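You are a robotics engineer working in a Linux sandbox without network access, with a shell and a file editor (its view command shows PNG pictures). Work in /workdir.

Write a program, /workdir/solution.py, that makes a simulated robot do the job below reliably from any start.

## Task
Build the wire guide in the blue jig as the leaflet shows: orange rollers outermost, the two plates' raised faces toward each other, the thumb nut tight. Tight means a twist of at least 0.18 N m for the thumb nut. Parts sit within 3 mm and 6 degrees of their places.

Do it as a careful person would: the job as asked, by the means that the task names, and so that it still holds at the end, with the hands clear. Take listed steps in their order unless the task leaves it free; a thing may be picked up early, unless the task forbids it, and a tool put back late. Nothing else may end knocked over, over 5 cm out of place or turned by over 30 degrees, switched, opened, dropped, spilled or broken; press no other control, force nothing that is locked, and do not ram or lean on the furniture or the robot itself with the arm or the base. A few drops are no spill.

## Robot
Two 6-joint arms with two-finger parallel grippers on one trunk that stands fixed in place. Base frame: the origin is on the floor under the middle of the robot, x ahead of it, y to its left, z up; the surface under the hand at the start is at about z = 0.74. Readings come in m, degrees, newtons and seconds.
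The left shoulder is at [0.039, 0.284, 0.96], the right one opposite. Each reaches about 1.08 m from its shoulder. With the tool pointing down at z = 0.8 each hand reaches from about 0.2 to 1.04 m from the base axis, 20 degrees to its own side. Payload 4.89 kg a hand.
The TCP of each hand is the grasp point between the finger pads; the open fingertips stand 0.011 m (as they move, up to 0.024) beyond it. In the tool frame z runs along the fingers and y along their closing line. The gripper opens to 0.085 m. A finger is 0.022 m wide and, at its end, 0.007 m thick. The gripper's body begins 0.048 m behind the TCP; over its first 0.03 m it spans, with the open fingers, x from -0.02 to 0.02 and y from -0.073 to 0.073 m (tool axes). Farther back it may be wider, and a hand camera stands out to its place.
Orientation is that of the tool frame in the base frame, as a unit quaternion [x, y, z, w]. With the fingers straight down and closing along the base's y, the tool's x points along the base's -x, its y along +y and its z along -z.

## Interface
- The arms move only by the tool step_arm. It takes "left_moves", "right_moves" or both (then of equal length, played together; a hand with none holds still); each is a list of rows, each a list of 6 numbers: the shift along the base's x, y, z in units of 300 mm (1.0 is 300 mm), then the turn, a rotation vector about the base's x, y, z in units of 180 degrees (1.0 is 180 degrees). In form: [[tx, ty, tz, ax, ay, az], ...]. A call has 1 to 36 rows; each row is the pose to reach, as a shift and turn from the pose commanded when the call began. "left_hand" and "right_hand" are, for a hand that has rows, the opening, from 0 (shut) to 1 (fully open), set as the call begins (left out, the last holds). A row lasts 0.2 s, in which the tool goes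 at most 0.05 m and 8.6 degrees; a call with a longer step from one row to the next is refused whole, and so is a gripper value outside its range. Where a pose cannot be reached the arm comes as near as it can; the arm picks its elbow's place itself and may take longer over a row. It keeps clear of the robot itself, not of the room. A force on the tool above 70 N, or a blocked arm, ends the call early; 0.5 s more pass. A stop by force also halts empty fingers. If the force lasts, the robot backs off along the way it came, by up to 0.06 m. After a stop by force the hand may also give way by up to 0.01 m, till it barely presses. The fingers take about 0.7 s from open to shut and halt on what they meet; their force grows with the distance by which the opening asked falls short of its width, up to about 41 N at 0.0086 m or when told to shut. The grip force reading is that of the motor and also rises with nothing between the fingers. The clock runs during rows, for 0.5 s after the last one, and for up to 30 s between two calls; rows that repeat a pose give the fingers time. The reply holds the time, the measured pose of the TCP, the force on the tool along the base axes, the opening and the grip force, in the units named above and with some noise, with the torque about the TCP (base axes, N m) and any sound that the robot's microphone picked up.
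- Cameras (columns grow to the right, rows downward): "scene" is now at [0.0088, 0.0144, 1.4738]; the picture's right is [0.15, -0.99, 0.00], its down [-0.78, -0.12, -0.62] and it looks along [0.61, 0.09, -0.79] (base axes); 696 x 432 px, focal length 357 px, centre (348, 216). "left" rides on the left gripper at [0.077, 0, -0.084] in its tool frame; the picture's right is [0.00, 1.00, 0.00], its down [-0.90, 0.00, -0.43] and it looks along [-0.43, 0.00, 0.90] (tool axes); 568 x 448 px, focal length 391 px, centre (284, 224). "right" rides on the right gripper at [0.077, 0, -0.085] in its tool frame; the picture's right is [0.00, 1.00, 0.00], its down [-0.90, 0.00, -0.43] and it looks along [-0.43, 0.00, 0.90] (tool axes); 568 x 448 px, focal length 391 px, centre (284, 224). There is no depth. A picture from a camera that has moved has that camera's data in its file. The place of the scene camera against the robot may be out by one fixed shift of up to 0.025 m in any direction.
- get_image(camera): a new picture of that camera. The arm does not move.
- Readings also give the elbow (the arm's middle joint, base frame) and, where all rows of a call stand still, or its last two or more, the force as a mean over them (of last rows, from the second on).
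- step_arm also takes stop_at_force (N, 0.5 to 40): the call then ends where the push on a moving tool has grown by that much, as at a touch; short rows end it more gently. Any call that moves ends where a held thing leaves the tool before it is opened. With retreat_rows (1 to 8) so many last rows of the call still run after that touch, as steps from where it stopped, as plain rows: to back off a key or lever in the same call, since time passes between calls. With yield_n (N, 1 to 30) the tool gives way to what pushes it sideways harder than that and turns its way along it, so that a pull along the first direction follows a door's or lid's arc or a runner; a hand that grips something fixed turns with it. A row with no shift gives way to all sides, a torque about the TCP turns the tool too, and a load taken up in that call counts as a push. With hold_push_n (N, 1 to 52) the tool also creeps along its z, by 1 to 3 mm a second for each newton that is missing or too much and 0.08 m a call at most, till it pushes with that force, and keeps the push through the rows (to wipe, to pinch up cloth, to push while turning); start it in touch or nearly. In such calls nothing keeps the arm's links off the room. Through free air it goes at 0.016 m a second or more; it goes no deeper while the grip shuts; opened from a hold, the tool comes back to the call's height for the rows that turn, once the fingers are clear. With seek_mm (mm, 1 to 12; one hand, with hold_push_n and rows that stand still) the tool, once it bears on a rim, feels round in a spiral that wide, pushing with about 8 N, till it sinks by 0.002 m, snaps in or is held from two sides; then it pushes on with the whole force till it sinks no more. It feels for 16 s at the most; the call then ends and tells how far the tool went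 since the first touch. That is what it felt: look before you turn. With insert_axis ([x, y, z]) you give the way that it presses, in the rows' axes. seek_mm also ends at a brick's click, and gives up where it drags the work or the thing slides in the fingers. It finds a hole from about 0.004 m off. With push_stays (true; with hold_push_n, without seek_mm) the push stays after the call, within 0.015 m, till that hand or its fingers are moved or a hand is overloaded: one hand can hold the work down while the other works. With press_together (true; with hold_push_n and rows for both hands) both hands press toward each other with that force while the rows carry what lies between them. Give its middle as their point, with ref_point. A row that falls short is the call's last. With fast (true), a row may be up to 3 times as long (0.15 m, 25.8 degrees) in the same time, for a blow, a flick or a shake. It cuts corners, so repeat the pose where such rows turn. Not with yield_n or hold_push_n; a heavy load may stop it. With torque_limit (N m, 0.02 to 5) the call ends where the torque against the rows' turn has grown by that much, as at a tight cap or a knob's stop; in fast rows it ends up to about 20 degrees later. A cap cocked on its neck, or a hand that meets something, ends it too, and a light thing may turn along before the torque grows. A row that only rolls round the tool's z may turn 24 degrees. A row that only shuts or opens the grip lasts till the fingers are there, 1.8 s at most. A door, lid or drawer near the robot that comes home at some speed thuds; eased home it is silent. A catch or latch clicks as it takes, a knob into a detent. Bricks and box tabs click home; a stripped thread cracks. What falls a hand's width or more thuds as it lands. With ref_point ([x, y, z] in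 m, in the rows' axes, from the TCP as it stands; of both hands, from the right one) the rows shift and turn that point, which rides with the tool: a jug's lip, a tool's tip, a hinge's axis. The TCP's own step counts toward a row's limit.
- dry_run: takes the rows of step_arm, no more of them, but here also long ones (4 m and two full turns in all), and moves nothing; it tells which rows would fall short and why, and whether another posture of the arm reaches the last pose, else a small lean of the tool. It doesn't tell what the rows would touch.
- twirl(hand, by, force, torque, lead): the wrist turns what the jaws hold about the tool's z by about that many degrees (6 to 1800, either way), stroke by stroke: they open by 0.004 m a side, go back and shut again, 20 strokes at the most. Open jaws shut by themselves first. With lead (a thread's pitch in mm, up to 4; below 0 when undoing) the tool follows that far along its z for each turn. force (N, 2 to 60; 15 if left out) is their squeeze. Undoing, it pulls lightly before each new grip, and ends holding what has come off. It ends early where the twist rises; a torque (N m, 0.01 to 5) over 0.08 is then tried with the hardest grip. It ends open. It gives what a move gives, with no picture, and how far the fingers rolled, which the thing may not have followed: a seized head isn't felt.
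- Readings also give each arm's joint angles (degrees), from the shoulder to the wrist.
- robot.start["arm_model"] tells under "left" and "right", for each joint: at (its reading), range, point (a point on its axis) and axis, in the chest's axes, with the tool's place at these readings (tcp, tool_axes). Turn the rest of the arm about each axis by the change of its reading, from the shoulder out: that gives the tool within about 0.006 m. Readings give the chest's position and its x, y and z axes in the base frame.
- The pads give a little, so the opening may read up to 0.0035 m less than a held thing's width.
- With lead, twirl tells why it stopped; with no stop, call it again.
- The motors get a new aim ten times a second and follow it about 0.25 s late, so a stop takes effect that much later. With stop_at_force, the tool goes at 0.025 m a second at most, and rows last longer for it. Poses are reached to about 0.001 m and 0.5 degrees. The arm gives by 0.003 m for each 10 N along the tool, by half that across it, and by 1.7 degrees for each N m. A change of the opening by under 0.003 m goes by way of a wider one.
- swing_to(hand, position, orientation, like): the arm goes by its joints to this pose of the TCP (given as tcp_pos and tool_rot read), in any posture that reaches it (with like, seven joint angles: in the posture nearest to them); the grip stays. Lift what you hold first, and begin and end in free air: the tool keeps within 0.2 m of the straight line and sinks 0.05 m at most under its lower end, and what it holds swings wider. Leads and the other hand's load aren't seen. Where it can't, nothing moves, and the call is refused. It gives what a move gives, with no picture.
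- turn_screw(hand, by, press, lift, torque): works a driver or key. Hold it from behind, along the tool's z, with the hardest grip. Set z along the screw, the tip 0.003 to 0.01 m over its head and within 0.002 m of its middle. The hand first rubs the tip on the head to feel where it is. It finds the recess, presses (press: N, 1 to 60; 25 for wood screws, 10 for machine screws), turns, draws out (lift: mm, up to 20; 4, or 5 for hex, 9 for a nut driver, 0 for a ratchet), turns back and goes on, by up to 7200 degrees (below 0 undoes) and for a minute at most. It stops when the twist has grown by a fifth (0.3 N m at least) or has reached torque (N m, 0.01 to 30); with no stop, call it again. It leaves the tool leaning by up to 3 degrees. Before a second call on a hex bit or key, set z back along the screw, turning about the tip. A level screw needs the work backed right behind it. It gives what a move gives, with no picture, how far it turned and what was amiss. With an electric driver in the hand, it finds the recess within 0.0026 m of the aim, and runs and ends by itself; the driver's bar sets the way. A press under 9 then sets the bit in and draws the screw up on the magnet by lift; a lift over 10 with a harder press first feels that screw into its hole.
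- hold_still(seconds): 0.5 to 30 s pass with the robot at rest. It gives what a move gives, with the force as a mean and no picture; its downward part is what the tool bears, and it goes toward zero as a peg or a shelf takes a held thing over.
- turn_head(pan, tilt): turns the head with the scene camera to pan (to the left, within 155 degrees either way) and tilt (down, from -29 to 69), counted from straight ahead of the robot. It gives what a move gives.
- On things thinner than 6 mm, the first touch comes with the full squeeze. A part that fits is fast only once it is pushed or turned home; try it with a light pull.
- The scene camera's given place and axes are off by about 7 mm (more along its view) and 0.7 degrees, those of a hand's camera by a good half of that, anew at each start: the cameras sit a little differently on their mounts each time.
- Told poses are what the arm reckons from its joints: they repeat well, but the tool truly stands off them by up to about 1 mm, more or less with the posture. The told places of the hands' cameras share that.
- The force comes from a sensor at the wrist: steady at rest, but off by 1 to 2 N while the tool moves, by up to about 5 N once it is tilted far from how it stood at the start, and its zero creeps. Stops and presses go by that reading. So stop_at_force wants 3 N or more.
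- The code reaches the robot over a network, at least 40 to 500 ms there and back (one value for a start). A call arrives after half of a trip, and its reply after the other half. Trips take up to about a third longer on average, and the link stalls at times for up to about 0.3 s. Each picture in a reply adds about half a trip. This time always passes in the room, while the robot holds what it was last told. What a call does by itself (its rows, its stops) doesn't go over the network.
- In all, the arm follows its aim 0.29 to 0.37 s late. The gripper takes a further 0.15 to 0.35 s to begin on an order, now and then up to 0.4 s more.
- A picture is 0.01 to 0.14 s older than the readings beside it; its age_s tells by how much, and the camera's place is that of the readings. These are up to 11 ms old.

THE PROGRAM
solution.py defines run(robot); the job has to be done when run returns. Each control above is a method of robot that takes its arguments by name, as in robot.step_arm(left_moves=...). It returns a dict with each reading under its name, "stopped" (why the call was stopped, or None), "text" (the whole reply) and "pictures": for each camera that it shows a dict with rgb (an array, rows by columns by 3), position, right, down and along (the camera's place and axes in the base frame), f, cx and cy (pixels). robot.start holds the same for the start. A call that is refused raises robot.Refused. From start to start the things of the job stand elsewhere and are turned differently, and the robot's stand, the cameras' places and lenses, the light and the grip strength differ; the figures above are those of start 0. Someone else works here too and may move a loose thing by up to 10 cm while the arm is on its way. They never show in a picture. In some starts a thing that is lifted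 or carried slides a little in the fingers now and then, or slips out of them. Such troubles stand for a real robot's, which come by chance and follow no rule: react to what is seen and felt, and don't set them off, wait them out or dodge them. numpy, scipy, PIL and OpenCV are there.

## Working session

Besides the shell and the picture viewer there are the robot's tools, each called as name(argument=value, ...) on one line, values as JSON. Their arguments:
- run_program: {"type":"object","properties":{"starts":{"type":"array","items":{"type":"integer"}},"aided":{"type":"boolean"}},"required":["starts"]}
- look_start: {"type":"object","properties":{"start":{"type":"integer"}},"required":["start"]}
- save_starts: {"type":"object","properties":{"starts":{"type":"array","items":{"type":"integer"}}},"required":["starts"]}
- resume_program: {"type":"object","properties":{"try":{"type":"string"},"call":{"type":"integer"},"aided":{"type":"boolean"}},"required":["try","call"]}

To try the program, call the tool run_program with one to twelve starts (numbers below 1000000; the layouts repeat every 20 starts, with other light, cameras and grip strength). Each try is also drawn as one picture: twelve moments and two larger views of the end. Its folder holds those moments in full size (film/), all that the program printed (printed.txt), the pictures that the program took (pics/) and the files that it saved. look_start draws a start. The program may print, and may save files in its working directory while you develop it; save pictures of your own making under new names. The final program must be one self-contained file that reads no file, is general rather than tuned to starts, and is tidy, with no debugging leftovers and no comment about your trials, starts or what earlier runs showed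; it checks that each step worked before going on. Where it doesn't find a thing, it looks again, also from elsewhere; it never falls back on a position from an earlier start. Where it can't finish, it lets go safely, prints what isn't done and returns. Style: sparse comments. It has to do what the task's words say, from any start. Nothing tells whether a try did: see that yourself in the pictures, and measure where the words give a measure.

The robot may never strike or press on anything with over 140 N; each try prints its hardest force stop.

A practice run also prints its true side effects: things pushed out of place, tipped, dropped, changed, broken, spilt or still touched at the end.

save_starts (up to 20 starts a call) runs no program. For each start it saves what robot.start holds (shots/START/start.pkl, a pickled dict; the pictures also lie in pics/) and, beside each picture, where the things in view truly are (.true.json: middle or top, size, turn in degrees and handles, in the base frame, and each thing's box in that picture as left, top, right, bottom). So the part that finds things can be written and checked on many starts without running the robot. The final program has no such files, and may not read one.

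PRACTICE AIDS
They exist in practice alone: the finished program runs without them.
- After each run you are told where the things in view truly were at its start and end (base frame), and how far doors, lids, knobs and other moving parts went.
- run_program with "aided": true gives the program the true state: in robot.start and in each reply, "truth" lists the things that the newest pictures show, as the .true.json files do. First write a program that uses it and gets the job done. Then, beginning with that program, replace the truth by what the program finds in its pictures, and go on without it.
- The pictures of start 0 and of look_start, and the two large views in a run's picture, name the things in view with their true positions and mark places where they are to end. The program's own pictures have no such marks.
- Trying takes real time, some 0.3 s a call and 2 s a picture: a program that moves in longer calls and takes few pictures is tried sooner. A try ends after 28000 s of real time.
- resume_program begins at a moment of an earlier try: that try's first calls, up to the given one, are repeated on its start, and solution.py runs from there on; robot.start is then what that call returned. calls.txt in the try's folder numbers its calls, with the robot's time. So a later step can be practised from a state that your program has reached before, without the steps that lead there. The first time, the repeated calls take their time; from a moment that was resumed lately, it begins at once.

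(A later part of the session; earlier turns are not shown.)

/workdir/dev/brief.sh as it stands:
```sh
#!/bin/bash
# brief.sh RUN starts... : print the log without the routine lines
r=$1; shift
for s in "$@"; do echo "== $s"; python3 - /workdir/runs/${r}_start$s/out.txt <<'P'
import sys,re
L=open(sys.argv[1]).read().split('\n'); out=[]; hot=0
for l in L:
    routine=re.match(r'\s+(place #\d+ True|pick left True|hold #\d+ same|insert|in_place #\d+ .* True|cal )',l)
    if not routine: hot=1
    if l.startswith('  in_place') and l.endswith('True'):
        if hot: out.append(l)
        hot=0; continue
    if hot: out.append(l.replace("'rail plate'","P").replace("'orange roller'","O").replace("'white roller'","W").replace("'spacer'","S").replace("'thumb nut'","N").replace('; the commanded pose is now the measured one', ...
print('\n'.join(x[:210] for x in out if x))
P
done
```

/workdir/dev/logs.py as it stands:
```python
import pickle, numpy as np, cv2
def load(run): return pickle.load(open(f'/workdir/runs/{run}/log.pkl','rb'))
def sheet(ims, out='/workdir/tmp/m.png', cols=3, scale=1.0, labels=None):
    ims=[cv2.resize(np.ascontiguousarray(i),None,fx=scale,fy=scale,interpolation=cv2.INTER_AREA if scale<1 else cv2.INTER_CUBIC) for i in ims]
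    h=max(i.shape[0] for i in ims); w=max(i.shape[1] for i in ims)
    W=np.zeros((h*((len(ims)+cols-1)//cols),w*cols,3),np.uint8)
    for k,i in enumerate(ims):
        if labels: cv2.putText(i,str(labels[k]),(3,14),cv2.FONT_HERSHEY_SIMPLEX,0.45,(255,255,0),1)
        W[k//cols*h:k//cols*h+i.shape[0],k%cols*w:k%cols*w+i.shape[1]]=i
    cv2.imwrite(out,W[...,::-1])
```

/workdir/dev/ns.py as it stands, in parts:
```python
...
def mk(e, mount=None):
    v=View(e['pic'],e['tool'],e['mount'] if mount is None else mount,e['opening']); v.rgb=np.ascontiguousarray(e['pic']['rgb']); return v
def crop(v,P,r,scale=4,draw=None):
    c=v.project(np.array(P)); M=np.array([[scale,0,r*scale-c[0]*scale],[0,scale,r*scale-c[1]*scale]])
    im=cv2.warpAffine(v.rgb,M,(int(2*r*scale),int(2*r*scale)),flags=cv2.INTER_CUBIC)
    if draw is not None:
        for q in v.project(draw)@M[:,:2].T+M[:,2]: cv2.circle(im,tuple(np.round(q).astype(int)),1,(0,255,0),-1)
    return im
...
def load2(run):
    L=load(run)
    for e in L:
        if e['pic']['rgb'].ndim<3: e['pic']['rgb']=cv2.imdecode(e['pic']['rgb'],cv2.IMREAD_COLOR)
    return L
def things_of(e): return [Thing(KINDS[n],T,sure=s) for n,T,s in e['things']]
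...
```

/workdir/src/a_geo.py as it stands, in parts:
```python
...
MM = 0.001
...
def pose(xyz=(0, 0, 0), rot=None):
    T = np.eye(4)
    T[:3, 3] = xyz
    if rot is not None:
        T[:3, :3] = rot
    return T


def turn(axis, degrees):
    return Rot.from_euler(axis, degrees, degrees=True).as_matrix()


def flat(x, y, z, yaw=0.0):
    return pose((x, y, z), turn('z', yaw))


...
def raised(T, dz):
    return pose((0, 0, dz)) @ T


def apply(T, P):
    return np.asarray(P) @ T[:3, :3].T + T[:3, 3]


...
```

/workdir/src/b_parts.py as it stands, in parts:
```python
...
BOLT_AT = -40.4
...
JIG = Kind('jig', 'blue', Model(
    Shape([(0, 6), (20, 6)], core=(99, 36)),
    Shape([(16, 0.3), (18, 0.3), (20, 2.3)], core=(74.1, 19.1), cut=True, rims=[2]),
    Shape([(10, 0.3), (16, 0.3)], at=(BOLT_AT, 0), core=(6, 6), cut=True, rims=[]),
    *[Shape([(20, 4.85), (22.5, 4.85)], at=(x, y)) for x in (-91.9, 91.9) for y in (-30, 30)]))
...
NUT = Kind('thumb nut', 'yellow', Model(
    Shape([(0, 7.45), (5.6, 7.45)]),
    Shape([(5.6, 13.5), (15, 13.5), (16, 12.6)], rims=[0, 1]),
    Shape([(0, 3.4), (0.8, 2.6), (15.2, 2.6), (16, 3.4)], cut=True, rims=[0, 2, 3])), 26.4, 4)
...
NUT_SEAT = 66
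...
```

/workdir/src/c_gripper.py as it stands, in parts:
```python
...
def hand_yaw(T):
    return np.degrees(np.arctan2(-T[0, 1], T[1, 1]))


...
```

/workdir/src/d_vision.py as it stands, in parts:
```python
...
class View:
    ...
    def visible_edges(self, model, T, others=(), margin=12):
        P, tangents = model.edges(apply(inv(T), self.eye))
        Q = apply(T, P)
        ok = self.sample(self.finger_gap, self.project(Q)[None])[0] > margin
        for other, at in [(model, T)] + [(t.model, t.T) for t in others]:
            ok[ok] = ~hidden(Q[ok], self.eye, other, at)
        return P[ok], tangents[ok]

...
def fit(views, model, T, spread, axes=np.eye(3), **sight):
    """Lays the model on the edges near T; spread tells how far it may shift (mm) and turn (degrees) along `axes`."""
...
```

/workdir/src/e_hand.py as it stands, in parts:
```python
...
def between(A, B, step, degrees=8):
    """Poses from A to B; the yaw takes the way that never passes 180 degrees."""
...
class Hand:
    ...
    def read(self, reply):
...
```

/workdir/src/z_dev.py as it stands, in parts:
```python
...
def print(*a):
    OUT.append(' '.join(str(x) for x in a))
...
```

```bash
cd /workdir; dev/brief.sh 013 1 2 7 9 14 16
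```

```text
== 1
  survey #11 False [-80, -40, 0, 40, 80, 'rail plate? [0.685 0.355 0.746]', 'rail plate? [0.57  0.281 0.746]', O, 'orange roller? [0.78  0.18  0.752]', 'spacer? [0.556 0.145 0.753]', N, W, W]
  place #12 True bolt [ 0.734 -0.077  0.784] tilt 0/0 err [-0.6 -0.2  0.6]
  pick left True yaw -80 lean 0 slack 14 width 4.3
  hold #13 same bolt [0.66  0.12  0.799] tilt 0/0 err [-0.6 -0.1  0.2]
  insert bolt: short -0.3 side [0.3 0.2] t=68 real=84
  in_place #14 bolt True
  examine #18 rail plate [0.685 0.355 0.746] rail plate [0.683 0.357 0.746] tilt 180/180 err [-0.5  0.1  0. ]
  examine #22 rail plate [0.57  0.281 0.746] rail plate [0.573 0.283 0.746] tilt 0/0 err [-0.3 -0.6  0. ]
  place #23 True rail plate [0.573 0.283 0.746] tilt 0/0 err [-0.4 -0.6  0.1]
  pick left True yaw -78 lean -0 slack 14 width 31.2
  hold #24 same rail plate [0.66  0.08  0.831] tilt 0/0 err [-0.4 -0.1  0.3]
  insert lower plate: short 1.0 side [-0.2  0. ] t=149 real=209
  in_place #25 lower plate True
  examine #43 orange roller [0.78  0.18  0.752] orange roller [0.782 0.185 0.752] tilt 0/0 err [-0.1 -0.5  0. ]
  place #44 True orange roller [0.781 0.185 0.752] tilt 0/0 err [-0.6 -0.3  0.2]
  pick left True yaw -48 lean 0 slack 14 width 17.3
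  hold #45 same orange roller [0.659 0.024 0.83 ] tilt 0/0 err [ 0.   0.1 -0.2]
  insert roller 4: short -0.1 side [0.  0.6] t=301 real=437
  in_place #46 roller 4 True
  set down left at [ 0.627 -0.127  0.822] yaw -40 lean 24
  place #54 True orange roller [ 0.629 -0.13   0.752] tilt 0/0 err [-0.9  0.2  0.2]
  pick left True yaw -46 lean -0 slack 14 width 17.5
  hold #55 same orange roller [0.66  0.088 0.831] tilt 0/1 err [0.1 0.4 0.7]
  insert roller 1: short 0.3 side [-0.1 -0.3] t=397 real=550
  in_place #56 roller 1 True
  examine #60 spacer [0.556 0.145 0.753] spacer [0.556 0.146 0.753] tilt 180/0 err [-0.4  0.2  0. ]
  place #61 True spacer [0.556 0.146 0.753] tilt 0/0 err [-0.3  0.2  0.1]
  pick left True yaw -42 lean 0 slack 14 width 25.6
  hold #62 same spacer [0.66  0.12  0.837] tilt 0/1 err [ 0.2  0.3 -0.5]
  insert spacer: short -0.0 side [0.7 0.1] t=438 real=602
  in_place #63 spacer True
    > None ['fingers rolled: 980.0', 'strokes: 6']
    > None ['fingers rolled: 900.0', 'strokes: 6']
    > the twist at the wrist rose to the torque asked for ['fingers rolled: 327.0', 'strokes: 4']
The wire guide is built and the thumb nut is tight.
== 2
  survey #11 False [-80, -40, 0, 40, 80, 'rail plate? [0.555 0.306 0.746]', 'rail plate? [0.774 0.441 0.746]', O, O, S, N, W, W]
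  place #12 True bolt [ 0.774 -0.028  0.783] tilt 0/0 err [0.2 0.2 0.2]
  pick left True yaw -5 lean 0 slack 14 width 4.5
  hold #13 same bolt [0.709 0.22  0.799] tilt 0/0 err [-0.5  0.4 -0.1]
  insert bolt: short -0.3 side [-0.1 -0.3] t=56 real=65
  in_place #14 bolt True
  examine #18 rail plate [0.555 0.306 0.746] rail plate [0.555 0.306 0.746] tilt 0/0 err [-0.3  0.   0. ]
  examine #22 rail plate [0.774 0.441 0.746] rail plate [0.774 0.441 0.746] tilt 180/180 err [-0.   0.5  0. ]
  place #23 True rail plate [0.554 0.306 0.746] tilt 0/0 err [-0.6 -0.  -0.1]
  pick left True yaw -82 lean -0 slack 14 width 30.7
  hold #24 same rail plate [0.71  0.181 0.831] tilt 0/0 err [-0.  -0.2 -0.3]
  insert lower plate: short -0.2 side [ 0.4 -0.1] t=122 real=168
  in_place #25 lower plate True
  set down left at [ 0.595 -0.038  0.822] yaw -20 lean 24
  place #48 True orange roller [ 0.6   -0.04   0.752] tilt 0/0 err [-0.2  0.3  0. ]
  pick left True yaw -44 lean 0 slack 14 width 18.0
  hold #49 same orange roller [0.71  0.189 0.829] tilt 0/1 err [-0.4 -0.1  0.1]
  insert roller 1: short -0.1 side [0.1 0.2] t=318 real=455
  in_place #50 roller 1 True
    > None ['fingers rolled: 970.0', 'strokes: 6']
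    > None ['fingers rolled: 900.0', 'strokes: 6']
    > the twist at the wrist rose to the torque asked for ['fingers rolled: 305.0', 'strokes: 4']
The wire guide is built and the thumb nut is tight.
== 7
  survey #11 False [-80, -40, 0, 40, 80, 'rail plate? [0.693 0.464 0.746]', 'rail plate? [0.458 0.232 0.746]', O, O, S, N, W, W]
  place #12 True bolt [0.68  0.065 0.784] tilt 0/0 err [0.  0.  0.6]
  pick left True yaw -0 lean 0 slack 14 width 4.4
  hold #13 same bolt [0.61  0.271 0.8  ] tilt 0/0 err [-0.7 -0.1 -0.1]
  insert bolt: short -2.3 side [ 0.5 -0.1] t=57 real=77
  in_place #14 bolt True
  examine #18 rail plate [0.693 0.464 0.746] rail plate [0.692 0.466 0.746] tilt 180/180 err [-0.1  0.6  0. ]
  examine #22 rail plate [0.458 0.232 0.746] rail plate [0.457 0.233 0.746] tilt 0/0 err [0.4 0.6 0. ]
    dry left 10 [0.46 0.23 0.83] 70 [0.46 0.23 0.77] -132 'left hand would fall short: row 9, 10 (row 9: joint 6 at its end (1 is at the shoulder); short by 0.002 m and 61.0 degrees; another posture of the arm 
  place #23 True rail plate [0.457 0.233 0.746] tilt 0/0 err [ 0.2  0.6 -0. ]
  pick left True yaw 48 lean 0 slack 14 width 30.8
  hold #24 same rail plate [0.61  0.23  0.831] tilt 0/1 err [0.6 0.5 0.1]
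  insert lower plate: short -0.2 side [0.  0.1] t=119 real=162
  in_place #25 lower plate True
    > None ['fingers rolled: 960.0', 'strokes: 6']
    > None ['fingers rolled: 900.0', 'strokes: 6']
    > the twist at the wrist rose to the torque asked for ['fingers rolled: 327.0', 'strokes: 4']
The wire guide is built and the thumb nut is tight.
== 9
  survey #11 False [-80, -40, 0, 40, 80, 'rail plate? [0.552 0.31  0.746]', 'rail plate? [0.675 0.436 0.746]', O, 'orange roller? [0.665 0.139 0.752]', S, 'thumb nut? [0.689 0.097 0.748]', W, W]
  place #12 True bolt [0.838 0.036 0.784] tilt 0/0 err [-0.3  0.7  0.5]
  pick left True yaw -0 lean 0 slack 14 width 4.3
  hold #13 same bolt [0.761 0.271 0.799] tilt 0/0 err [-0.3  0.7  0.4]
  insert bolt: short 0.3 side [ 0.3 -0.2] t=64 real=80
  in_place #14 bolt True
  examine #18 rail plate [0.552 0.31  0.746] rail plate [0.549 0.31  0.746] tilt 0/0 err [0.1 0.4 0. ]
  examine #22 rail plate [0.675 0.436 0.746] rail plate [0.672 0.438 0.746] tilt 180/180 err [0.4 0.4 0. ]
  place #23 True rail plate [0.55  0.31  0.746] tilt 0/0 err [0.6 0.4 0.1]
  pick left True yaw -71 lean -0 slack 14 width 31.4
  hold #24 same rail plate [0.76  0.23  0.831] tilt 0/0 err [ 0.  -0.1 -0.1]
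  insert lower plate: short 0.1 side [ 0.1 -0.2] t=135 real=180
  in_place #25 lower plate True
  examine #41 orange roller [0.665 0.139 0.752] orange roller [0.668 0.141 0.752] tilt 0/0 err [ 0.5 -0.1  0. ]
  place #42 False orange roller [0.668 0.141 0.752] tilt 0/0 err [ 28.5 -86.1   0. ]
  pick left False yaw -46 lean 0 slack 14 width 32.0
  examine #50 orange roller [0.668 0.141 0.752] orange roller [0.639 0.227 0.752] tilt 180/0 err [0.1 0.5 0. ]
  place #51 True orange roller [0.639 0.228 0.752] tilt 0/0 err [ 0.1  0.6 -0. ]
  pick left True yaw -46 lean -0 slack 14 width 17.2
  hold #52 same orange roller [0.759 0.175 0.83 ] tilt 0/0 err [ 0.1 -0.   0.5]
  insert roller 4: short -0.0 side [ 0.2 -0.3] t=302 real=435
  in_place #53 roller 4 True
  set down left at [0.747 0.021 0.821] yaw -20 lean 12
  place #61 True orange roller [0.75  0.02  0.752] tilt 0/0 err [ 0.3  0.7 -0. ]
  pick left True yaw -44 lean 0 slack 14 width 17.5
  hold #62 same orange roller [0.76  0.238 0.83 ] tilt 0/1 err [ 0.2  0.6 -0.2]
  insert roller 1: short -0.4 side [ 0.3 -0.5] t=396 real=548
  in_place #63 roller 1 True
  hold #68 SLID [-0.2  0.   0.7] rail plate [0.76 0.23 0.83] tilt 179/179 err [-0.2  0.  -1.7]
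  insert upper plate: short -1.3 side [ 0.8 -0.8] t=446 real=611
  in_place #69 upper plate True
  examine #73 thumb nut [0.689 0.097 0.748] thumb nut [0.685 0.098 0.748] tilt 0/0 err [-0.   0.3  0. ]
  place #74 True thumb nut [0.685 0.098 0.748] tilt 0/0 err [ 0.   0.4 -0. ]
  pick left True yaw -43 lean 0 slack 14 width 26.1
  hold #75 same thumb nut [0.76  0.271 0.833] tilt 0/1 err [-0.5 -0.1  0.5]
  insert thumb nut: short 0.0 side [-0.5 -0.5] t=484 real=662
    > None ['fingers rolled: 960.0', 'strokes: 6']
    > None ['fingers rolled: 900.0', 'strokes: 6']
    > the twist at the wrist rose to the torque asked for ['fingers rolled: 321.0', 'strokes: 4']
    > the twist at the wrist rose to the torque asked for ['fingers rolled: 0.0', 'strokes: 2']
    > the twist at the wrist rose to the torque asked for ['fingers rolled: 0.0', 'strokes: 2']
    > the twist at the wrist rose to the torque asked for ['fingers rolled: 0.0', 'strokes: 2']
    > the twist at the wrist rose to the torque asked for ['fingers rolled: 0.0', 'strokes: 2']
The wire guide is built and the thumb nut is tight.
== 14
  survey #11 False [-80, -40, 0, 40, 80, 'rail plate? [0.807 0.372 0.746]', 'rail plate? [0.592 0.391 0.746]', 'orange roller? [0.558 0.293 0.752]', 'orange roller? [0.61  0.02  0.752]', 'spacer? [ 0.681 -0.017
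  place #12 True bolt [0.757 0.047 0.783] tilt 0/0 err [-0.1  0.   0.4]
  pick left True yaw -70 lean 0 slack 14 width 4.4
  hold #13 same bolt [0.709 0.221 0.799] tilt 0/0 err [ 0.3 -0.3  0.2]
  insert bolt: short -0.2 side [ 1.  -0.2] t=62 real=83
  in_place #14 bolt True
  examine #22 rail plate [0.807 0.372 0.746] rail plate [0.869 0.402 0.746] tilt 180/180 err [-0.3 -0.1  0. ]
  examine #26 rail plate [0.592 0.391 0.746] rail plate [0.594 0.39  0.746] tilt 0/0 err [-0.4  0.4  0. ]
  place #27 True rail plate [0.594 0.39  0.746] tilt 0/0 err [-0.5  0.2 -0.1]
  pick left True yaw -33 lean -0 slack 14 width 31.3
    > stopped in row 12 (left hand): the held thing left the tool []
Looking again: the rail plate slipped out.
  survey #34 False [-40, 0, 40, 80, 'rail plate? [0.867 0.405 0.746]', 'rail plate? [0.707 0.197 0.746]', 'orange roller? [0.611 0.02  0.752]', 'orange roller? [0.558 0.292 0.752]', 'spacer? [ 0.682 -0.018  0.7
  examine #38 rail plate [0.867 0.405 0.746] rail plate [0.869 0.402 0.746] tilt 180/180 err [-0.2 -0.1  0. ]
  examine #42 rail plate [0.707 0.197 0.746] rail plate [0.695 0.192 0.766] tilt 180/180 err [-0.2  0.4  0.1]
Looking again: no plate lies with the right face up.
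  survey #58 True [-40, 0, 40, 80, 'rail plate? [0.865 0.405 0.746]', 'rail plate? [0.698 0.199 0.746]', O, 'orange roller? [0.559 0.29  0.752]', 'spacer? [ 0.681 -0.02   0.753]', N, W, 'white roller? [ 0.595 -
  examine #62 rail plate [0.865 0.405 0.746] rail plate [0.869 0.402 0.746] tilt 180/180 err [-0.2 -0.4  0. ]
  examine #66 rail plate [0.698 0.199 0.746] rail plate [0.695 0.192 0.766] tilt 180/180 err [-0.1  0.5 -0.2]
Looking again: no plate lies with the right face up.
  survey #82 True [-40, 0, 40, 80, 'rail plate? [0.87  0.403 0.746]', 'rail plate? [0.704 0.192 0.746]', O, 'orange roller? [0.56  0.289 0.752]', 'spacer? [ 0.682 -0.02   0.753]', N, W, 'white roller? [ 0.595 -
  examine #86 rail plate [0.87  0.403 0.746] rail plate [0.869 0.402 0.746] tilt 180/180 err [-0.2 -0.1  0. ]
  examine #90 rail plate [0.704 0.192 0.746] rail plate [0.695 0.192 0.766] tilt 179/180 err [-0.3  0.4  0.2]
Looking again: no plate lies with the right face up.
  survey #106 True [-40, 0, 40, 80, 'rail plate? [0.867 0.405 0.746]', 'rail plate? [0.698 0.199 0.746]', O, 'orange roller? [0.559 0.29  0.752]', 'spacer? [ 0.682 -0.02   0.753]', N, W, 'white roller? [ 0.595 
  examine #110 rail plate [0.867 0.405 0.746] rail plate [0.869 0.402 0.746] tilt 180/180 err [-0.2 -0.3  0. ]
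  examine #114 rail plate [0.698 0.199 0.746] rail plate [0.695 0.192 0.766] tilt 180/180 err [-0.2  0.4  0.2]
Looking again: no plate lies with the right face up.
  survey #130 True [-40, 0, 40, 80, 'rail plate? [0.87  0.404 0.746]', 'rail plate? [0.697 0.199 0.746]', O, 'orange roller? [0.559 0.289 0.752]', 'spacer? [ 0.681 -0.019  0.753]', N, W, W]
  examine #134 rail plate [0.87  0.404 0.746] rail plate [0.869 0.402 0.746] tilt 180/180 err [-0.4 -0.4  0. ]
  examine #138 rail plate [0.697 0.199 0.746] rail plate [0.695 0.192 0.766] tilt 180/180 err [-0.2  0.4 -0.2]
Stopped: no plate lies with the right face up. Not done: lower plate, pin 4, pin 3, pin 2, pin 1, roller 4, roller 3, roller 2, roller 1, spacer, upper plate, thumb nut.
== 16
  survey #11 False [-80, -40, 0, 40, 80, 'rail plate? [0.375 0.255 0.746]', 'rail plate? [0.539 0.395 0.746]', O, 'orange roller? [0.697 0.222 0.752]', S, N, W, W]
  place #12 True bolt [ 0.667 -0.067  0.784] tilt 0/0 err [-0.1 -0.5  0.9]
  pick left True yaw -86 lean 0 slack 14 width 4.4
  hold #13 same bolt [0.609 0.17  0.799] tilt 0/0 err [-0.2 -0.8  0.4]
  insert bolt: short -0.2 side [ 1.3 -0.3] t=67 real=81
  in_place #14 bolt True
  examine #18 rail plate [0.375 0.255 0.746] rail plate [0.378 0.255 0.746] tilt 0/0 err [-0.1 -0.3  0. ]
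  examine #22 rail plate [0.539 0.395 0.746] rail plate [0.539 0.395 0.746] tilt 180/180 err [-0.4 -0.5  0. ]
    dry left 10 [0.54 0.39 0.83] 70 [0.38 0.25 0.77] -133 'left hand would fall short: row 8, 9, 10 (row 8: joint 6 at its end (1 is at the shoulder); short by 0.007 m and 77.0 degrees; another posture of the a
  place #23 True rail plate [0.378 0.254 0.746] tilt 0/0 err [ 0.1 -0.6 -0.1]
  pick left True yaw 47 lean -0 slack 14 width 30.8
  hold #24 same rail plate [0.609 0.13  0.831] tilt 0/1 err [ 0.5 -0.4 -0.3]
  insert lower plate: short 0.7 side [ 0.4 -0.3] t=136 real=182
  in_place #25 lower plate True
  hold #36 SLID [0.  0.  1.7] axle pin [0.61  0.138 0.804] tilt 0/0 err [-0.  -0.1 -0.4]
  insert pin 1: short -0.3 side [0.7 0.1] t=236 real=341
  in_place #37 pin 1 True
  examine #41 orange roller [0.697 0.222 0.752] orange roller [0.696 0.22  0.752] tilt 180/0 err [-0.2 -0.4  0. ]
  place #42 True orange roller [0.696 0.22  0.752] tilt 0/0 err [-0.4 -0.4  0.2]
  pick left True yaw -47 lean -0 slack 14 width 17.6
  hold #43 same orange roller [0.61  0.075 0.83 ] tilt 0/1 err [-0.6 -0.9  0.3]
  insert roller 4: short -0.0 side [-0.2 -0.5] t=276 real=400
  in_place #44 roller 4 True
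Looking again: the orange roller slipped out.
  survey #58 False ['rail plate? [0.539 0.396 0.746]', 'orange roller? [0.46  0.005 0.752]', 'spacer? [ 0.742 -0.213  0.753]', 'thumb nut? [ 0.564 -0.192  0.748]']
  examine #62 orange roller [0.46  0.005 0.752] orange roller [0.456 0.006 0.749] tilt 90/90 err [ 0.2 -0.4 -0. ]
  place #63 True orange roller [0.455 0.006 0.749] tilt 90/90 err [-0.7  0.2  0. ]
  pick left True yaw -47 lean 28 slack 14 width 18.0
  set down left at [0.445 0.002 0.815] yaw -106 lean -62
  place #64 True orange roller [0.45  0.021 0.752] tilt 0/0 err [-0.8 -0.5  0. ]
  pick left True yaw -45 lean -0 slack 14 width 17.6
  hold #65 same orange roller [0.61  0.137 0.83 ] tilt 0/0 err [-0.1  0.5  0.3]
  insert roller 1: short -0.4 side [0.3 0.2] t=421 real=565
  in_place #66 roller 1 True
  examine #70 spacer [ 0.742 -0.213  0.753] spacer [ 0.742 -0.215  0.753] tilt 0/0 err [-0.4 -0.7  0. ]
  place #71 True spacer [ 0.741 -0.215  0.753] tilt 0/0 err [-0.8 -0.7  0.1]
  pick left True yaw -47 lean 12 slack 14 width 26.0
  set down left at [ 0.568 -0.098  0.819] yaw -40 lean 12
  place #72 True spacer [ 0.57  -0.1    0.753] tilt 0/0 err [-0.8 -0.3  0.2]
  pick left True yaw -46 lean -0 slack 14 width 26.0
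  hold #73 same spacer [0.61  0.171 0.838] tilt 0/0 err [-0.4 -0.2 -0.1]
  insert spacer: short 0.2 side [0.8 0.2] t=479 real=632
  in_place #74 spacer True
  examine #78 rail plate [0.539 0.396 0.746] rail plate [0.539 0.395 0.746] tilt 180/180 err [-0.2 -0.7  0. ]
  place #79 True rail plate [0.539 0.396 0.746] tilt 180/180 err [-0.2 -0.3 -0. ]
  pick left True yaw -108 lean 0 slack 14 width 38.0
  hold #80 same rail plate [0.61  0.13  0.831] tilt 180/180 err [ 0.5 -0.1  0.4]
  insert upper plate: short -0.4 side [0.6 0. ] t=525 real=697
  in_place #81 upper plate True
  examine #85 thumb nut [ 0.564 -0.192  0.748] thumb nut [ 0.564 -0.191  0.748] tilt 0/0 err [-0.4 -1.3  0. ]
  place #86 True thumb nut [ 0.563 -0.191  0.748] tilt 0/0 err [-0.9 -0.8  0.2]
  pick left True yaw -46 lean 0 slack 14 width 26.8
  hold #87 same thumb nut [0.609 0.17  0.834] tilt 0/0 err [0.1 0.2 0.8]
  insert thumb nut: short 0.4 side [ 0.6 -0.3] t=563 real=744
    > None ['fingers rolled: 970.0', 'strokes: 6']
    > None ['fingers rolled: 900.0', 'strokes: 6']
    > the twist at the wrist rose to the torque asked for ['fingers rolled: 336.0', 'strokes: 4']
The wire guide is built and the thumb nut is tight.
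```

View /workdir/runs/013_start14/film.png

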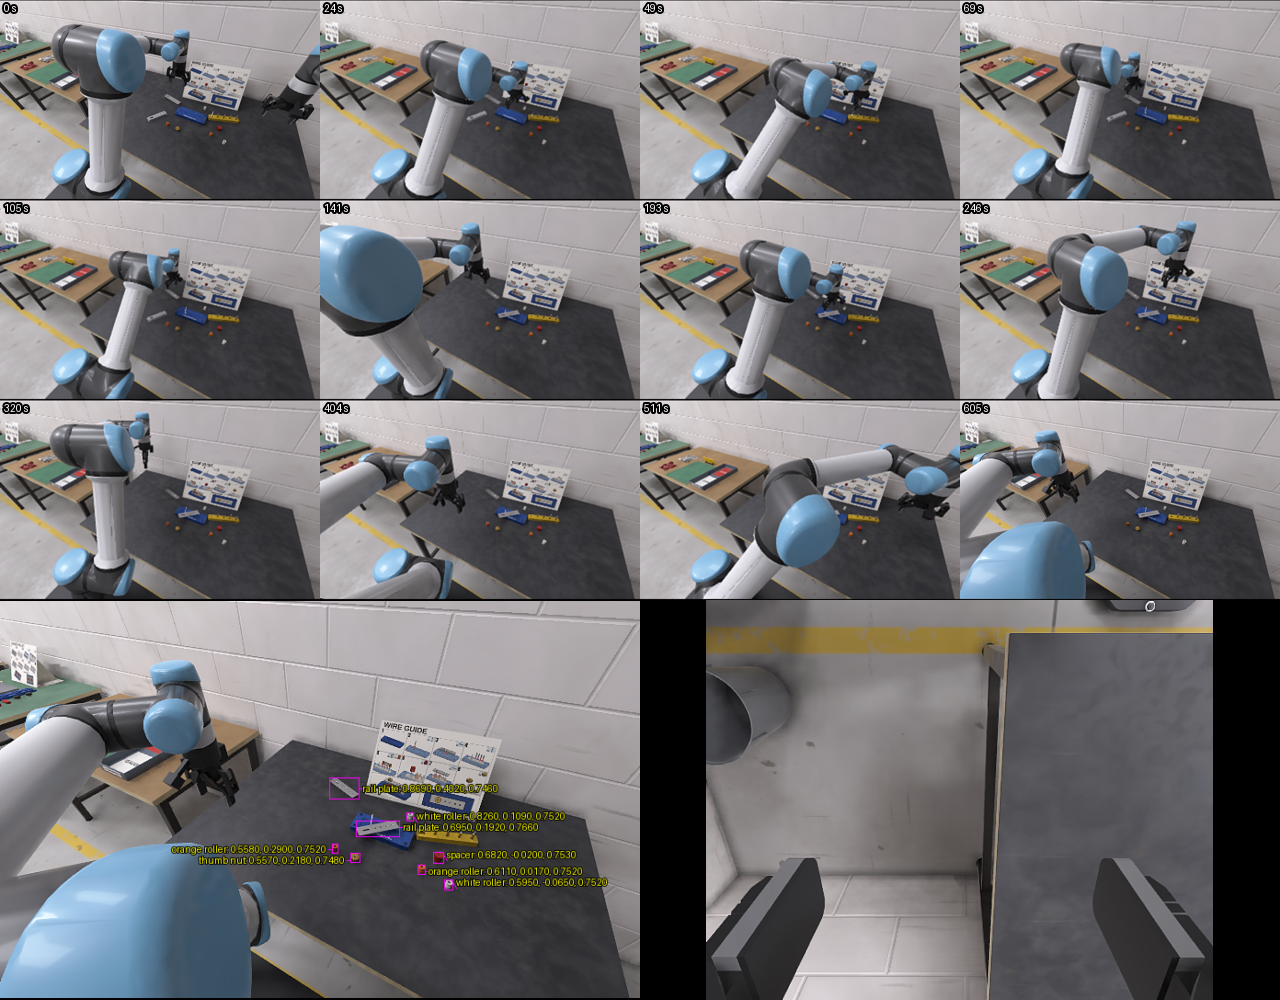

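```bash
cd /workdir; cat dev/ns.py; cat dev/t_rec.py; cat dev/mkrec.py; cat dev/t9.py; cat dev/sub.py
```

```text
import sys, glob, os, time; sys.path.insert(0,'/workdir/dev')
from logs import *
for f in sorted(glob.glob('/workdir/src/[a-y]_*.py')): exec(compile(open(f).read(), f, 'exec'))
def mk(e, mount=None):
    v=View(e['pic'],e['tool'],e['mount'] if mount is None else mount,e['opening']); v.rgb=np.ascontiguousarray(e['pic']['rgb']); return v
def crop(v,P,r,scale=4,draw=None):
    c=v.project(np.array(P)); M=np.array([[scale,0,r*scale-c[0]*scale],[0,scale,r*scale-c[1]*scale]])
    im=cv2.warpAffine(v.rgb,M,(int(2*r*scale),int(2*r*scale)),flags=cv2.INTER_CUBIC)
    if draw is not None:
        for q in v.project(draw)@M[:,:2].T+M[:,2]: cv2.circle(im,tuple(np.round(q).astype(int)),1,(0,255,0),-1)
    return im
NAME={'square head bolt':BOLT,'rail plate':PLATE,'axle pin':PIN,'orange roller':ORANGE,'white roller':WHITE,'spacer':SPACER,'thumb nut':NUT,'axle stand':STAND,'leaflet':LEAFLET}
def paint(v):
    im=(v.rgb*0.5).astype(np.uint8)
    for c,col in dict(red=(255,0,0),orange=(255,140,0),yellow=(255,255,0),blue=(0,80,255),pale=(0,255,255)).items():
        im[v.clues[c]>0.3]=col
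    im[v.clues['pale']==0]//=2
    return im
KINDS={k.name:k for k in (LEAFLET,JIG,STAND,PLATE,BOLT,PIN,ORANGE,WHITE,SPACER,NUT)}
def load2(run):
    L=load(run)
    for e in L:
        if e['pic']['rgb'].ndim<3: e['pic']['rgb']=cv2.imdecode(e['pic']['rgb'],cv2.IMREAD_COLOR)
    return L
def things_of(e): return [Thing(KINDS[n],T,sure=s) for n,T,s in e['things']]
def overlay(v,pairs,scale=1):
    im=cv2.resize(v.rgb,None,fx=scale,fy=scale,interpolation=cv2.INTER_CUBIC)
    for m,T in pairs:
        P=m.hull if isinstance(m,Easel) else v.visible_edges(m,T,margin=2)[0]
        for q in (v.project(apply(T,P))+0.5)*scale-0.5:
            if abs(q).max()<5000: cv2.circle(im,tuple(np.round(q).astype(int)),0 if scale<2 else 1,(0,255,0),-1)
    return im
exec(open('/workdir/dev/ns.py').read())
def unpack(e):
    e=dict(e); e['pic']=dict(e['pic']); e['pic']['rgb']=cv2.imdecode(e['pic']['rgb'],cv2.IMREAD_COLOR); return e
for c in pickle.load(open(f'tmp/rec_{sys.argv[1]}.pkl','rb')):
    if len(sys.argv)>2 and c['kind'] not in sys.argv[2:]: continue
    t0=time.time(); kind=KINDS[c['kind']]; es=[unpack(e) for e in c['es']]; th=things_of(es[0]); vs=[mk(e) for e in es]; place=c['place']
    for v in vs: v.explain(th)
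    others=[t for t in th if t.kind is not LEAFLET and t.model.distance(apply(inv(t.T),place))<0.08]
    f=recognise(vs,kind,lambda p:np.linalg.norm(p-place)<0.14,others)
    tr=[t for e in es for t in e['truth'] if NAME[t['name']] is kind and not any(u.kind is kind and np.linalg.norm(u.centre-t['centre'])<0.004 for u in th)]
    t=min(tr,key=lambda t:np.linalg.norm(place-t['centre'])) if tr else None
    s=f"{c['run']} #{c['n']} {c['kind']}: "+(f"true {t['centre']} tilt {t['tilt']} d {np.linalg.norm(place-t['centre'])*1000:.0f}" if t else 'absent')
    if f:
        p=Thing(kind,settled(kind,f.T)); s+=f' -> share {f.share:.2f} merit {f.merit:.0f} tilt {tilt_of(p.T):.0f}'+(f" err {np.linalg.norm(p.centre-t['centre'])*1000:.1f}" if t else f' {p.centre.round(3)}')
    print(s,f'({time.time()-t0:.1f}s)')
exec(open('/workdir/dev/ns.py').read())
import re
cases=[]
for run in sys.argv[1:]:
  for d in sorted(glob.glob(f'runs/{run}_*')):
    r=d[5:]
    if not os.path.exists(d+'/log.pkl'): continue
    L=load(r); out=open(d+'/out.txt').read()
    for m in re.finditer(r'examine #(\d+) ([a-z ]+?) \[ *([-\d.]+) +([-\d.]+) +([-\d.]+) *\]',out):
        n=int(m[1]); k=n
        while k>0 and L[k-1]['tag']=='examine' and n-k<8: k-=1
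        prev=[int(x) for x in re.findall(r'examine #(\d+)',out) if int(x)<n]; k=max([k]+prev)
        es=L[k:min(k+4,n)]
        if es: cases.append(dict(run=r,n=k,kind=m[2],place=np.array([float(m[i]) for i in (3,4,5)]),es=es))
pickle.dump(cases,open(f'tmp/rec_{sys.argv[1]}.pkl','wb')); print(len(cases))
exec(open('/workdir/dev/ns.py').read())
def ridge(v,mm=7):
    free = v.finger_gap > 14
    sat = cv2.cvtColor(v.soft, cv2.COLOR_RGB2HSV)[..., 1]
    balanced = v.soft / np.median(v.soft[free & (sat <= max(0.3, np.quantile(sat[free], 0.1)))], axis=0)
    light=balanced.min(axis=2).astype(np.float32); size=int(mm*MM*v.f/(v.eye[2]-TABLE))|1
    ground=cv2.morphologyEx(light,cv2.MORPH_OPEN,cv2.getStructuringElement(cv2.MORPH_ELLIPSE,(size,size)))
    return (light-ground)/(0.5+0.5*ground)
ims=[]
for run,ks,c in (('012_start12',(21,22,23,24),(0.647,0.106,0.762)),('012_start2',(40,41,42,43),(0.821,0.102,0.744)),('012_start6',(39,40,41,42),(0.767,0.166,0.744)),('012_start13',(54,55,72,73),(0.61,0.196,0.772))):
    L=load2(run)
    for k in ks:
        v=mk(L[k]); a=crop(v,c,110,0.9); r=ridge(v); v.rgb=cv2.applyColorMap(np.clip(r*255,0,255).astype(np.uint8),cv2.COLORMAP_TURBO)[...,::-1].copy(); ims+=[a,crop(v,c,110,0.9)]
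sheet(ims,cols=8)
def sub(p, *pairs):
    s=open(p).read()
    for a,b in pairs:
        assert s.count(a)==1,(p,a,s.count(a))
        s=s.replace(a,b)
    open(p,'w').write(s)
def between_defs(p, start, end, new):
    s=open(p).read(); a=s.index(start); b=s.index(end,a+1) if end else len(s)
    open(p,'w').write(s[:a]+new+s[b:])
```

```bash
cd /workdir; tail -25 runs/013_start9/calls.txt | cut -c1-200; grep -n "twirl" runs/013_start9/calls.txt | cut -c1-200; sed -n 100,135p runs/013_start14/calls.txt | cut -c1-160
```

```text
301 471.1 s step_arm
302 473.2 s step_arm
303 475.1 s step_arm
304 476.9 s step_arm
305 477.1 s dry_run
306 479.8 s step_arm
307 480.1 s get_image
308 481.7 s step_arm
309 483.5 s step_arm
310 547.0 s twirl
311 547.2 s get_image
312 610.9 s twirl
313 611.2 s get_image
314 650.4 s twirl
315 650.6 s get_image
316 663.7 s twirl
317 663.9 s get_image
318 676.9 s twirl
319 677.1 s get_image
320 690.2 s twirl
321 690.4 s get_image
322 703.1 s twirl
323 703.3 s get_image
324 705.8 s step_arm
325 710.1 s step_arm
310:310 547.0 s twirl
312:312 610.9 s twirl
314:314 650.4 s twirl
316:316 663.7 s twirl
318:318 676.9 s twirl
320:320 690.2 s twirl
322:322 703.1 s twirl
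100 151.0 s get_image
101 153.4 s step_arm
102 153.7 s get_image
103 154.8 s dry_run
104 157.0 s step_arm
105 157.2 s get_image
106 161.4 s dry_run
107 164.6 s step_arm
108 164.7 s get_image
109 165.0 s dry_run
110 167.5 s step_arm
111 167.7 s get_image
112 168.1 s dry_run
113 170.6 s step_arm
114 170.7 s get_image
115 171.0 s dry_run
116 173.1 s step_arm
117 173.3 s get_image
118 181.9 s dry_run
119 184.1 s step_arm
120 184.2 s get_image
121 184.5 s dry_run
122 186.6 s step_arm
123 186.7 s get_image
124 187.1 s dry_run
125 189.6 s step_arm
126 189.7 s get_image
127 190.0 s dry_run
128 192.5 s step_arm
129 192.7 s get_image
130 204.8 s step_arm
131 204.9 s get_image
132 207.2 s step_arm
133 207.3 s get_image
134 209.7 s step_arm
135 209.9 s get_image
```

```bash
cd /workdir; cat > dev/t10.py <<'E'
exec(open('/workdir/dev/ns.py').read())
ims=[]
for s in (1,2,7,9,16):
    L=load2(f'013_start{s}')
    es=[e for e in L if e['tag']=='tighten']
    th=things_of(es[0]); jig=[t for t in th if t.kind is JIG][0]
    seat=jig.T@flat(BOLT_AT*MM,0,NUT_SEAT*MM)
    held=[e for e in L if e['held']][-1]['held'][1]
    for e in es:
        v=mk(e); z0=(e['tool']@held)[2,3]-seat[2,3]
        f=fit([v],NUT.model,raised(seat,z0),[0.5,0.5,3,0,0,0],margin=4)
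        t=[t for t in e['truth'] if t['name']=='thumb nut']
        print(s,f'hand {z0*1000:.1f} fit {(f.T[2,3]-seat[2,3])*1000:.1f} share {f.share:.2f}',t and round((t[0]['centre'][2]-0.814)*1000,1), ((f.T[:2,3]-seat[:2,3])*1000).round(1), round(hand_yaw(e['tool'])), round(e['opening'],4))
        if e is es[-1] or e is es[0]: ims.append(crop(v,apply(seat,(0,0,0.01)),100,1.5,apply(f.T,v.visible_edges(NUT.model,f.T,margin=4)[0])))
sheet(ims,cols=4)
E
python3 dev/t10.py
```

```text
1 hand 2.3 fit 3.2 share 0.86 2.0 [0.1 0.8] -171 0.0413
1 hand 1.1 fit 1.5 share 0.88 0.0 [0.4 0.6] -171 0.0391
1 hand 1.2 fit 1.0 share 0.84 0.0 [-0.1  1.1] -130 0.0404
2 hand 3.3 fit 3.2 share 0.92 2.0 [0.6 0.2] -160 0.0408
2 hand 1.5 fit 1.0 share 0.84 0.0 [0.8 0.5] -160 0.0408
2 hand 1.7 fit 1.2 share 0.86 0.0 [-0.1  1. ] -99 0.0408
7 hand 3.3 fit 3.0 share 0.81 2.0 [0.3 0.4] -150 0.0392
7 hand 1.3 fit 1.3 share 0.84 0.0 [0.9 0.3] -150 0.0392
7 hand 1.0 fit 0.5 share 0.76 0.0 [0.3 0.7] -112 0.0404
9 hand 2.5 fit 3.4 share 0.80 2.0 [0.2 0.2] -150 0.0399
9 hand 1.4 fit 1.0 share 0.86 0.0 [0.1 0. ] -150 0.0393
9 hand 1.4 fit 1.2 share 0.82 0.0 [0.1 0.9] -107 0.0399
9 hand 1.4 fit 1.5 share 0.83 0.0 [0.3 1.2] -113 0.0393
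9 hand 1.5 fit 1.4 share 0.76 0.0 [0.3 1. ] -116 0.0393
9 hand 1.5 fit 1.4 share 0.86 0.0 [0.4 1. ] -121 0.0393
9 hand 1.5 fit 1.1 share 0.84 0.0 [0.2 0.7] -125 0.0393
16 hand 3.0 fit 3.2 share 0.93 2.0 [1.6 0.7] -158 0.0412
16 hand 1.6 fit 1.2 share 0.93 0.0 [1.7 0.5] -158 0.0392
16 hand 1.1 fit 1.0 share 0.89 0.0 [1.2 1.4] -125 0.0392
```

View /workdir/tmp/m.png

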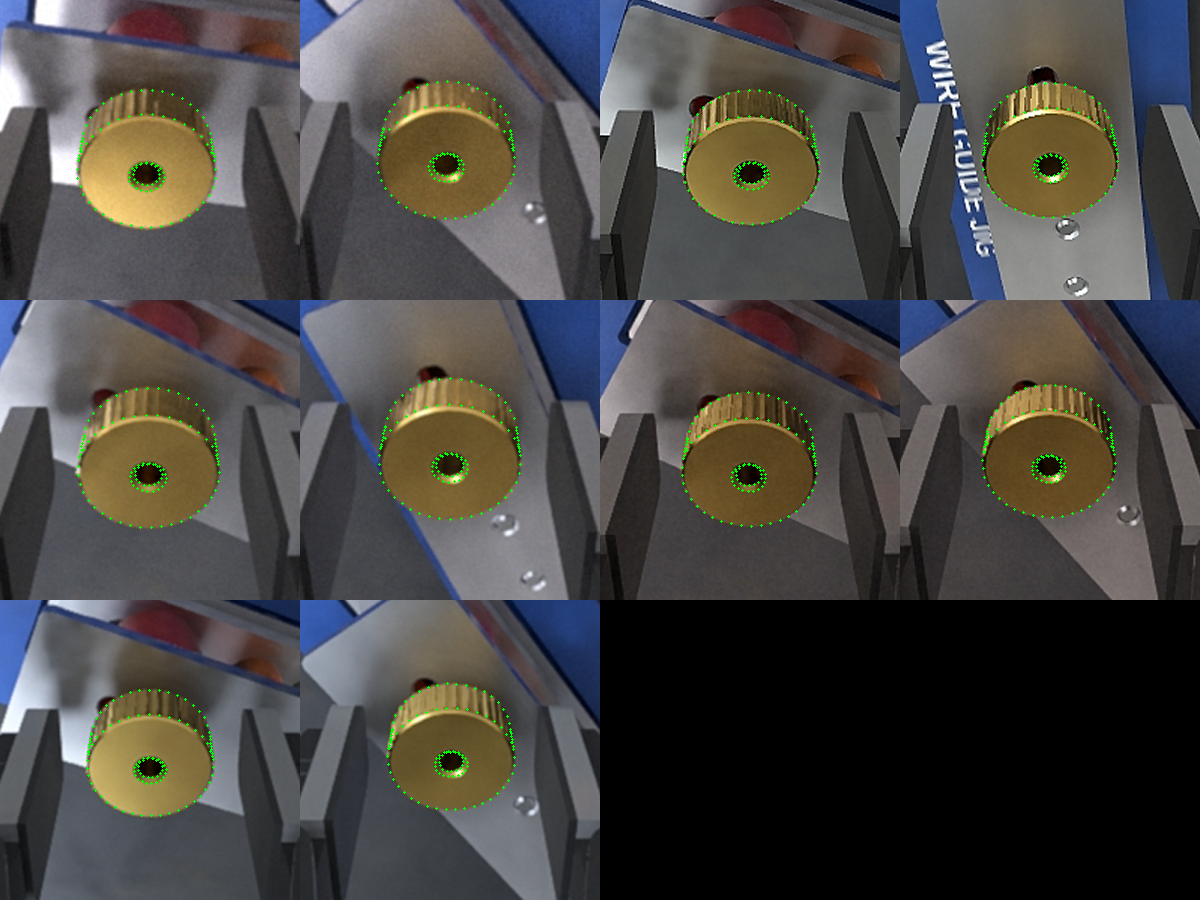

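```bash
cd /workdir; tail -18 runs/013_start7/calls.txt; cat > tmp/exp.py <<'E'
def run(robot):
    def rd(r):
        return pose(r['left_tcp_pos'], Rot.from_quat(r['left_tool_rot']).as_matrix())
    def nut(): 
        return [(t['centre'],t['tilt']) for t in robot.get_image(camera='left')['truth'] if t['name']=='thumb nut']
    T=rd(robot.start); print(T[:3,3], nut())
    def go(T,G,n,**k):
        rows=[np.r_[(P[:3,3]-T[:3,3])/0.3, Rot.from_matrix(P[:3,:3]@T[:3,:3].T).as_rotvec()/np.pi].tolist() for P in between(T,G,n)]
        r=robot.step_arm(left_moves=rows+rows[-1:],**k); print(r['stopped']); return rd(r)
    foot=np.array(nut()[0][0])-(0,0,0.008)
    G=pose(foot,turn('x',TILT))@pose(-foot)@T
    T=go(T,G,0.004)
    T=go(T,raised(T,-0.02),0.003,stop_at_force=5); print(T[:3,3],nut())
    for by in (720,-720):
        r=robot.twirl(hand='left',by=by,force=15,torque=0.25,lead=0.8*np.sign(by)); print(r['text']); print(nut())
E
(cat src/a_geo.py src/b_parts.py src/c_gripper.py src/d_vision.py src/e_hand.py; echo; echo "TILT=12"; cat tmp/exp.py) > solution.py
```

```text
238 352.3 s get_image
239 353.8 s step_arm
240 355.7 s step_arm
241 357.4 s step_arm
242 359.1 s step_arm
243 359.2 s dry_run
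244 364.4 s step_arm
245 364.5 s get_image
246 365.9 s step_arm
247 367.7 s step_arm
248 431.6 s twirl
249 431.7 s get_image
250 494.5 s twirl
251 494.6 s get_image
252 533.5 s twirl
253 533.6 s get_image
254 535.8 s step_arm
255 539.8 s step_arm
```

resume_program(try="013_start7", call=246, aided=true)

```text
start 7: the program ran to its end; ended at 479 s after 9 calls; force stops 0; side effects: guide nut is still touched; picture: runs/014_start7/film.png
truly, at the start (base frame, m): square head bolt middle [0.68, 0.065, 0.783], turned -90.0 degrees; rail plate middle [0.457, 0.232, 0.746], turned 49.0 degrees; rail plate middle [0.692, 0.465, 0.746], turned -90.0 degrees; orange roller middle [0.561, -0.078, 0.752], turned 43.0 degrees; white roller middle [0.477, 0.054, 0.752], turned 130.0 degrees; white roller middle [0.626, -0.058, 0.752], turned 131.0 degrees; axle pin middle [0.68, -0.095, 0.769], turned -90.0 degrees; orange roller middle [0.73, -0.082, 0.752], turned 84.0 degrees; spacer middle [0.574, 0.06, 0.753], turned -13.0 degrees; thumb nut middle [0.839, -0.027, 0.748], turned 164.0 degrees; axle stand middle [0.68, -0.015, 0.75], turned -90.0 degrees; leaflet middle [0.853, 0.233, 0.873], turned -82.0 degrees
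truly, at the end (base frame, m): rail plate middle [0.61, 0.23, 0.762], turned -90.0 degrees; rail plate middle [0.61, 0.231, 0.8], turned -90.0 degrees; axle pin middle [0.61, 0.196, 0.781], turned -141.0 degrees; axle pin middle [0.61, 0.218, 0.781], turned -141.0 degrees; axle pin middle [0.61, 0.238, 0.781], turned -144.0 degrees; spacer middle [0.61, 0.271, 0.781], turned -58.0 degrees; thumb nut middle [0.609, 0.259, 0.823], turned 18.0 degrees; leaflet middle [0.857, 0.24, 0.873], turned -82.0 degrees; axle stand middle [0.68, -0.015, 0.75], turned -90.0 degrees
[0.6101 0.2698 0.846 ] [([0.61, 0.271, 0.827], 0)]
None
stopped in row 5 (left hand): the force on the tool changed by as much as was asked; the commanded pose now lies on the row's line, as far along as the tool got
[0.6106 0.2647 0.8378] [([0.611, 0.27, 0.819], 1)]
t: 423.2
left_tcp_pos: [0.6105, 0.2599, 0.8356]
left_tool_rot: [0.707, 0.7, 0.07, -0.073]
left_contact_force: [-0.4, -1.5, -0.7]
left_mean force: [0.24, -1.25, -0.96]
left_moment: [0.22, -0.07, -0.02]
left_opening: 0.04
left_gripper_force: 0.1
left_joint angles: [7.6, 26.0, 0.0, 106.7, 131.0, 101.4, -82.8]
left_elbow: [0.2439, 0.3882, 1.342]
right_tcp_pos: [0.3503, -0.5197, 1.0498]
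right_tool_rot: [0.0, 1.0, 0.0, 0.0]
right_contact_force: [0.2, 0.0, 0.2]
right_mean force: [0.3, -0.06, 0.22]
right_moment: [0.0, 0.03, 0.0]
right_opening: 0.0852
right_gripper_force: 0.0
right_joint angles: [-44.8, -30.3, 0.0, 125.4, 95.2, 90.0, -44.9]
right_elbow: [-0.0871, -0.2639, 1.3269]
chest position: [0.0, 0.0, 0.96]
chest axes: [[1.0, 0.0, 0.0], [0.0, 1.0, 0.0], [0.0, 0.0, 1.0]]
head pan, tilt: [12.0, 50.9]
fingers rolled: 720.0
strokes: 5
[([0.61, 0.27, 0.817], 0)]
t: 478.3
left_tcp_pos: [0.6094, 0.2573, 0.8421]
left_tool_rot: [-0.701, 0.706, 0.074, 0.072]
left_contact_force: [-0.2, -0.4, -1.2]
left_moment: [0.06, -0.03, -0.02]
left_opening: 0.026
left_gripper_force: 21.1
left_joint angles: [8.0, 25.4, 0.0, 106.5, 130.2, 101.6, 97.7]
left_elbow: [0.2402, 0.3879, 1.3439]
right_tcp_pos: [0.3503, -0.5197, 1.0498]
right_tool_rot: [0.0, 1.0, 0.0, 0.0]
right_contact_force: [0.4, -0.1, 0.2]
right_moment: [0.02, 0.05, 0.01]
right_opening: 0.0852
right_gripper_force: 0.0
right_joint angles: [-44.8, -30.3, 0.0, 125.4, 95.2, 90.0, -44.9]
right_elbow: [-0.0871, -0.2639, 1.3269]
chest position: [0.0, 0.0, 0.96]
chest axes: [[1.0, 0.0, 0.0], [0.0, 1.0, 0.0], [0.0, 0.0, 1.0]]
head pan, tilt: [12.0, 50.9]
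fingers rolled: -720.0
strokes: 5
stopped: it has come off its thread and is still held
[([0.609, 0.259, 0.823], 10)]
```

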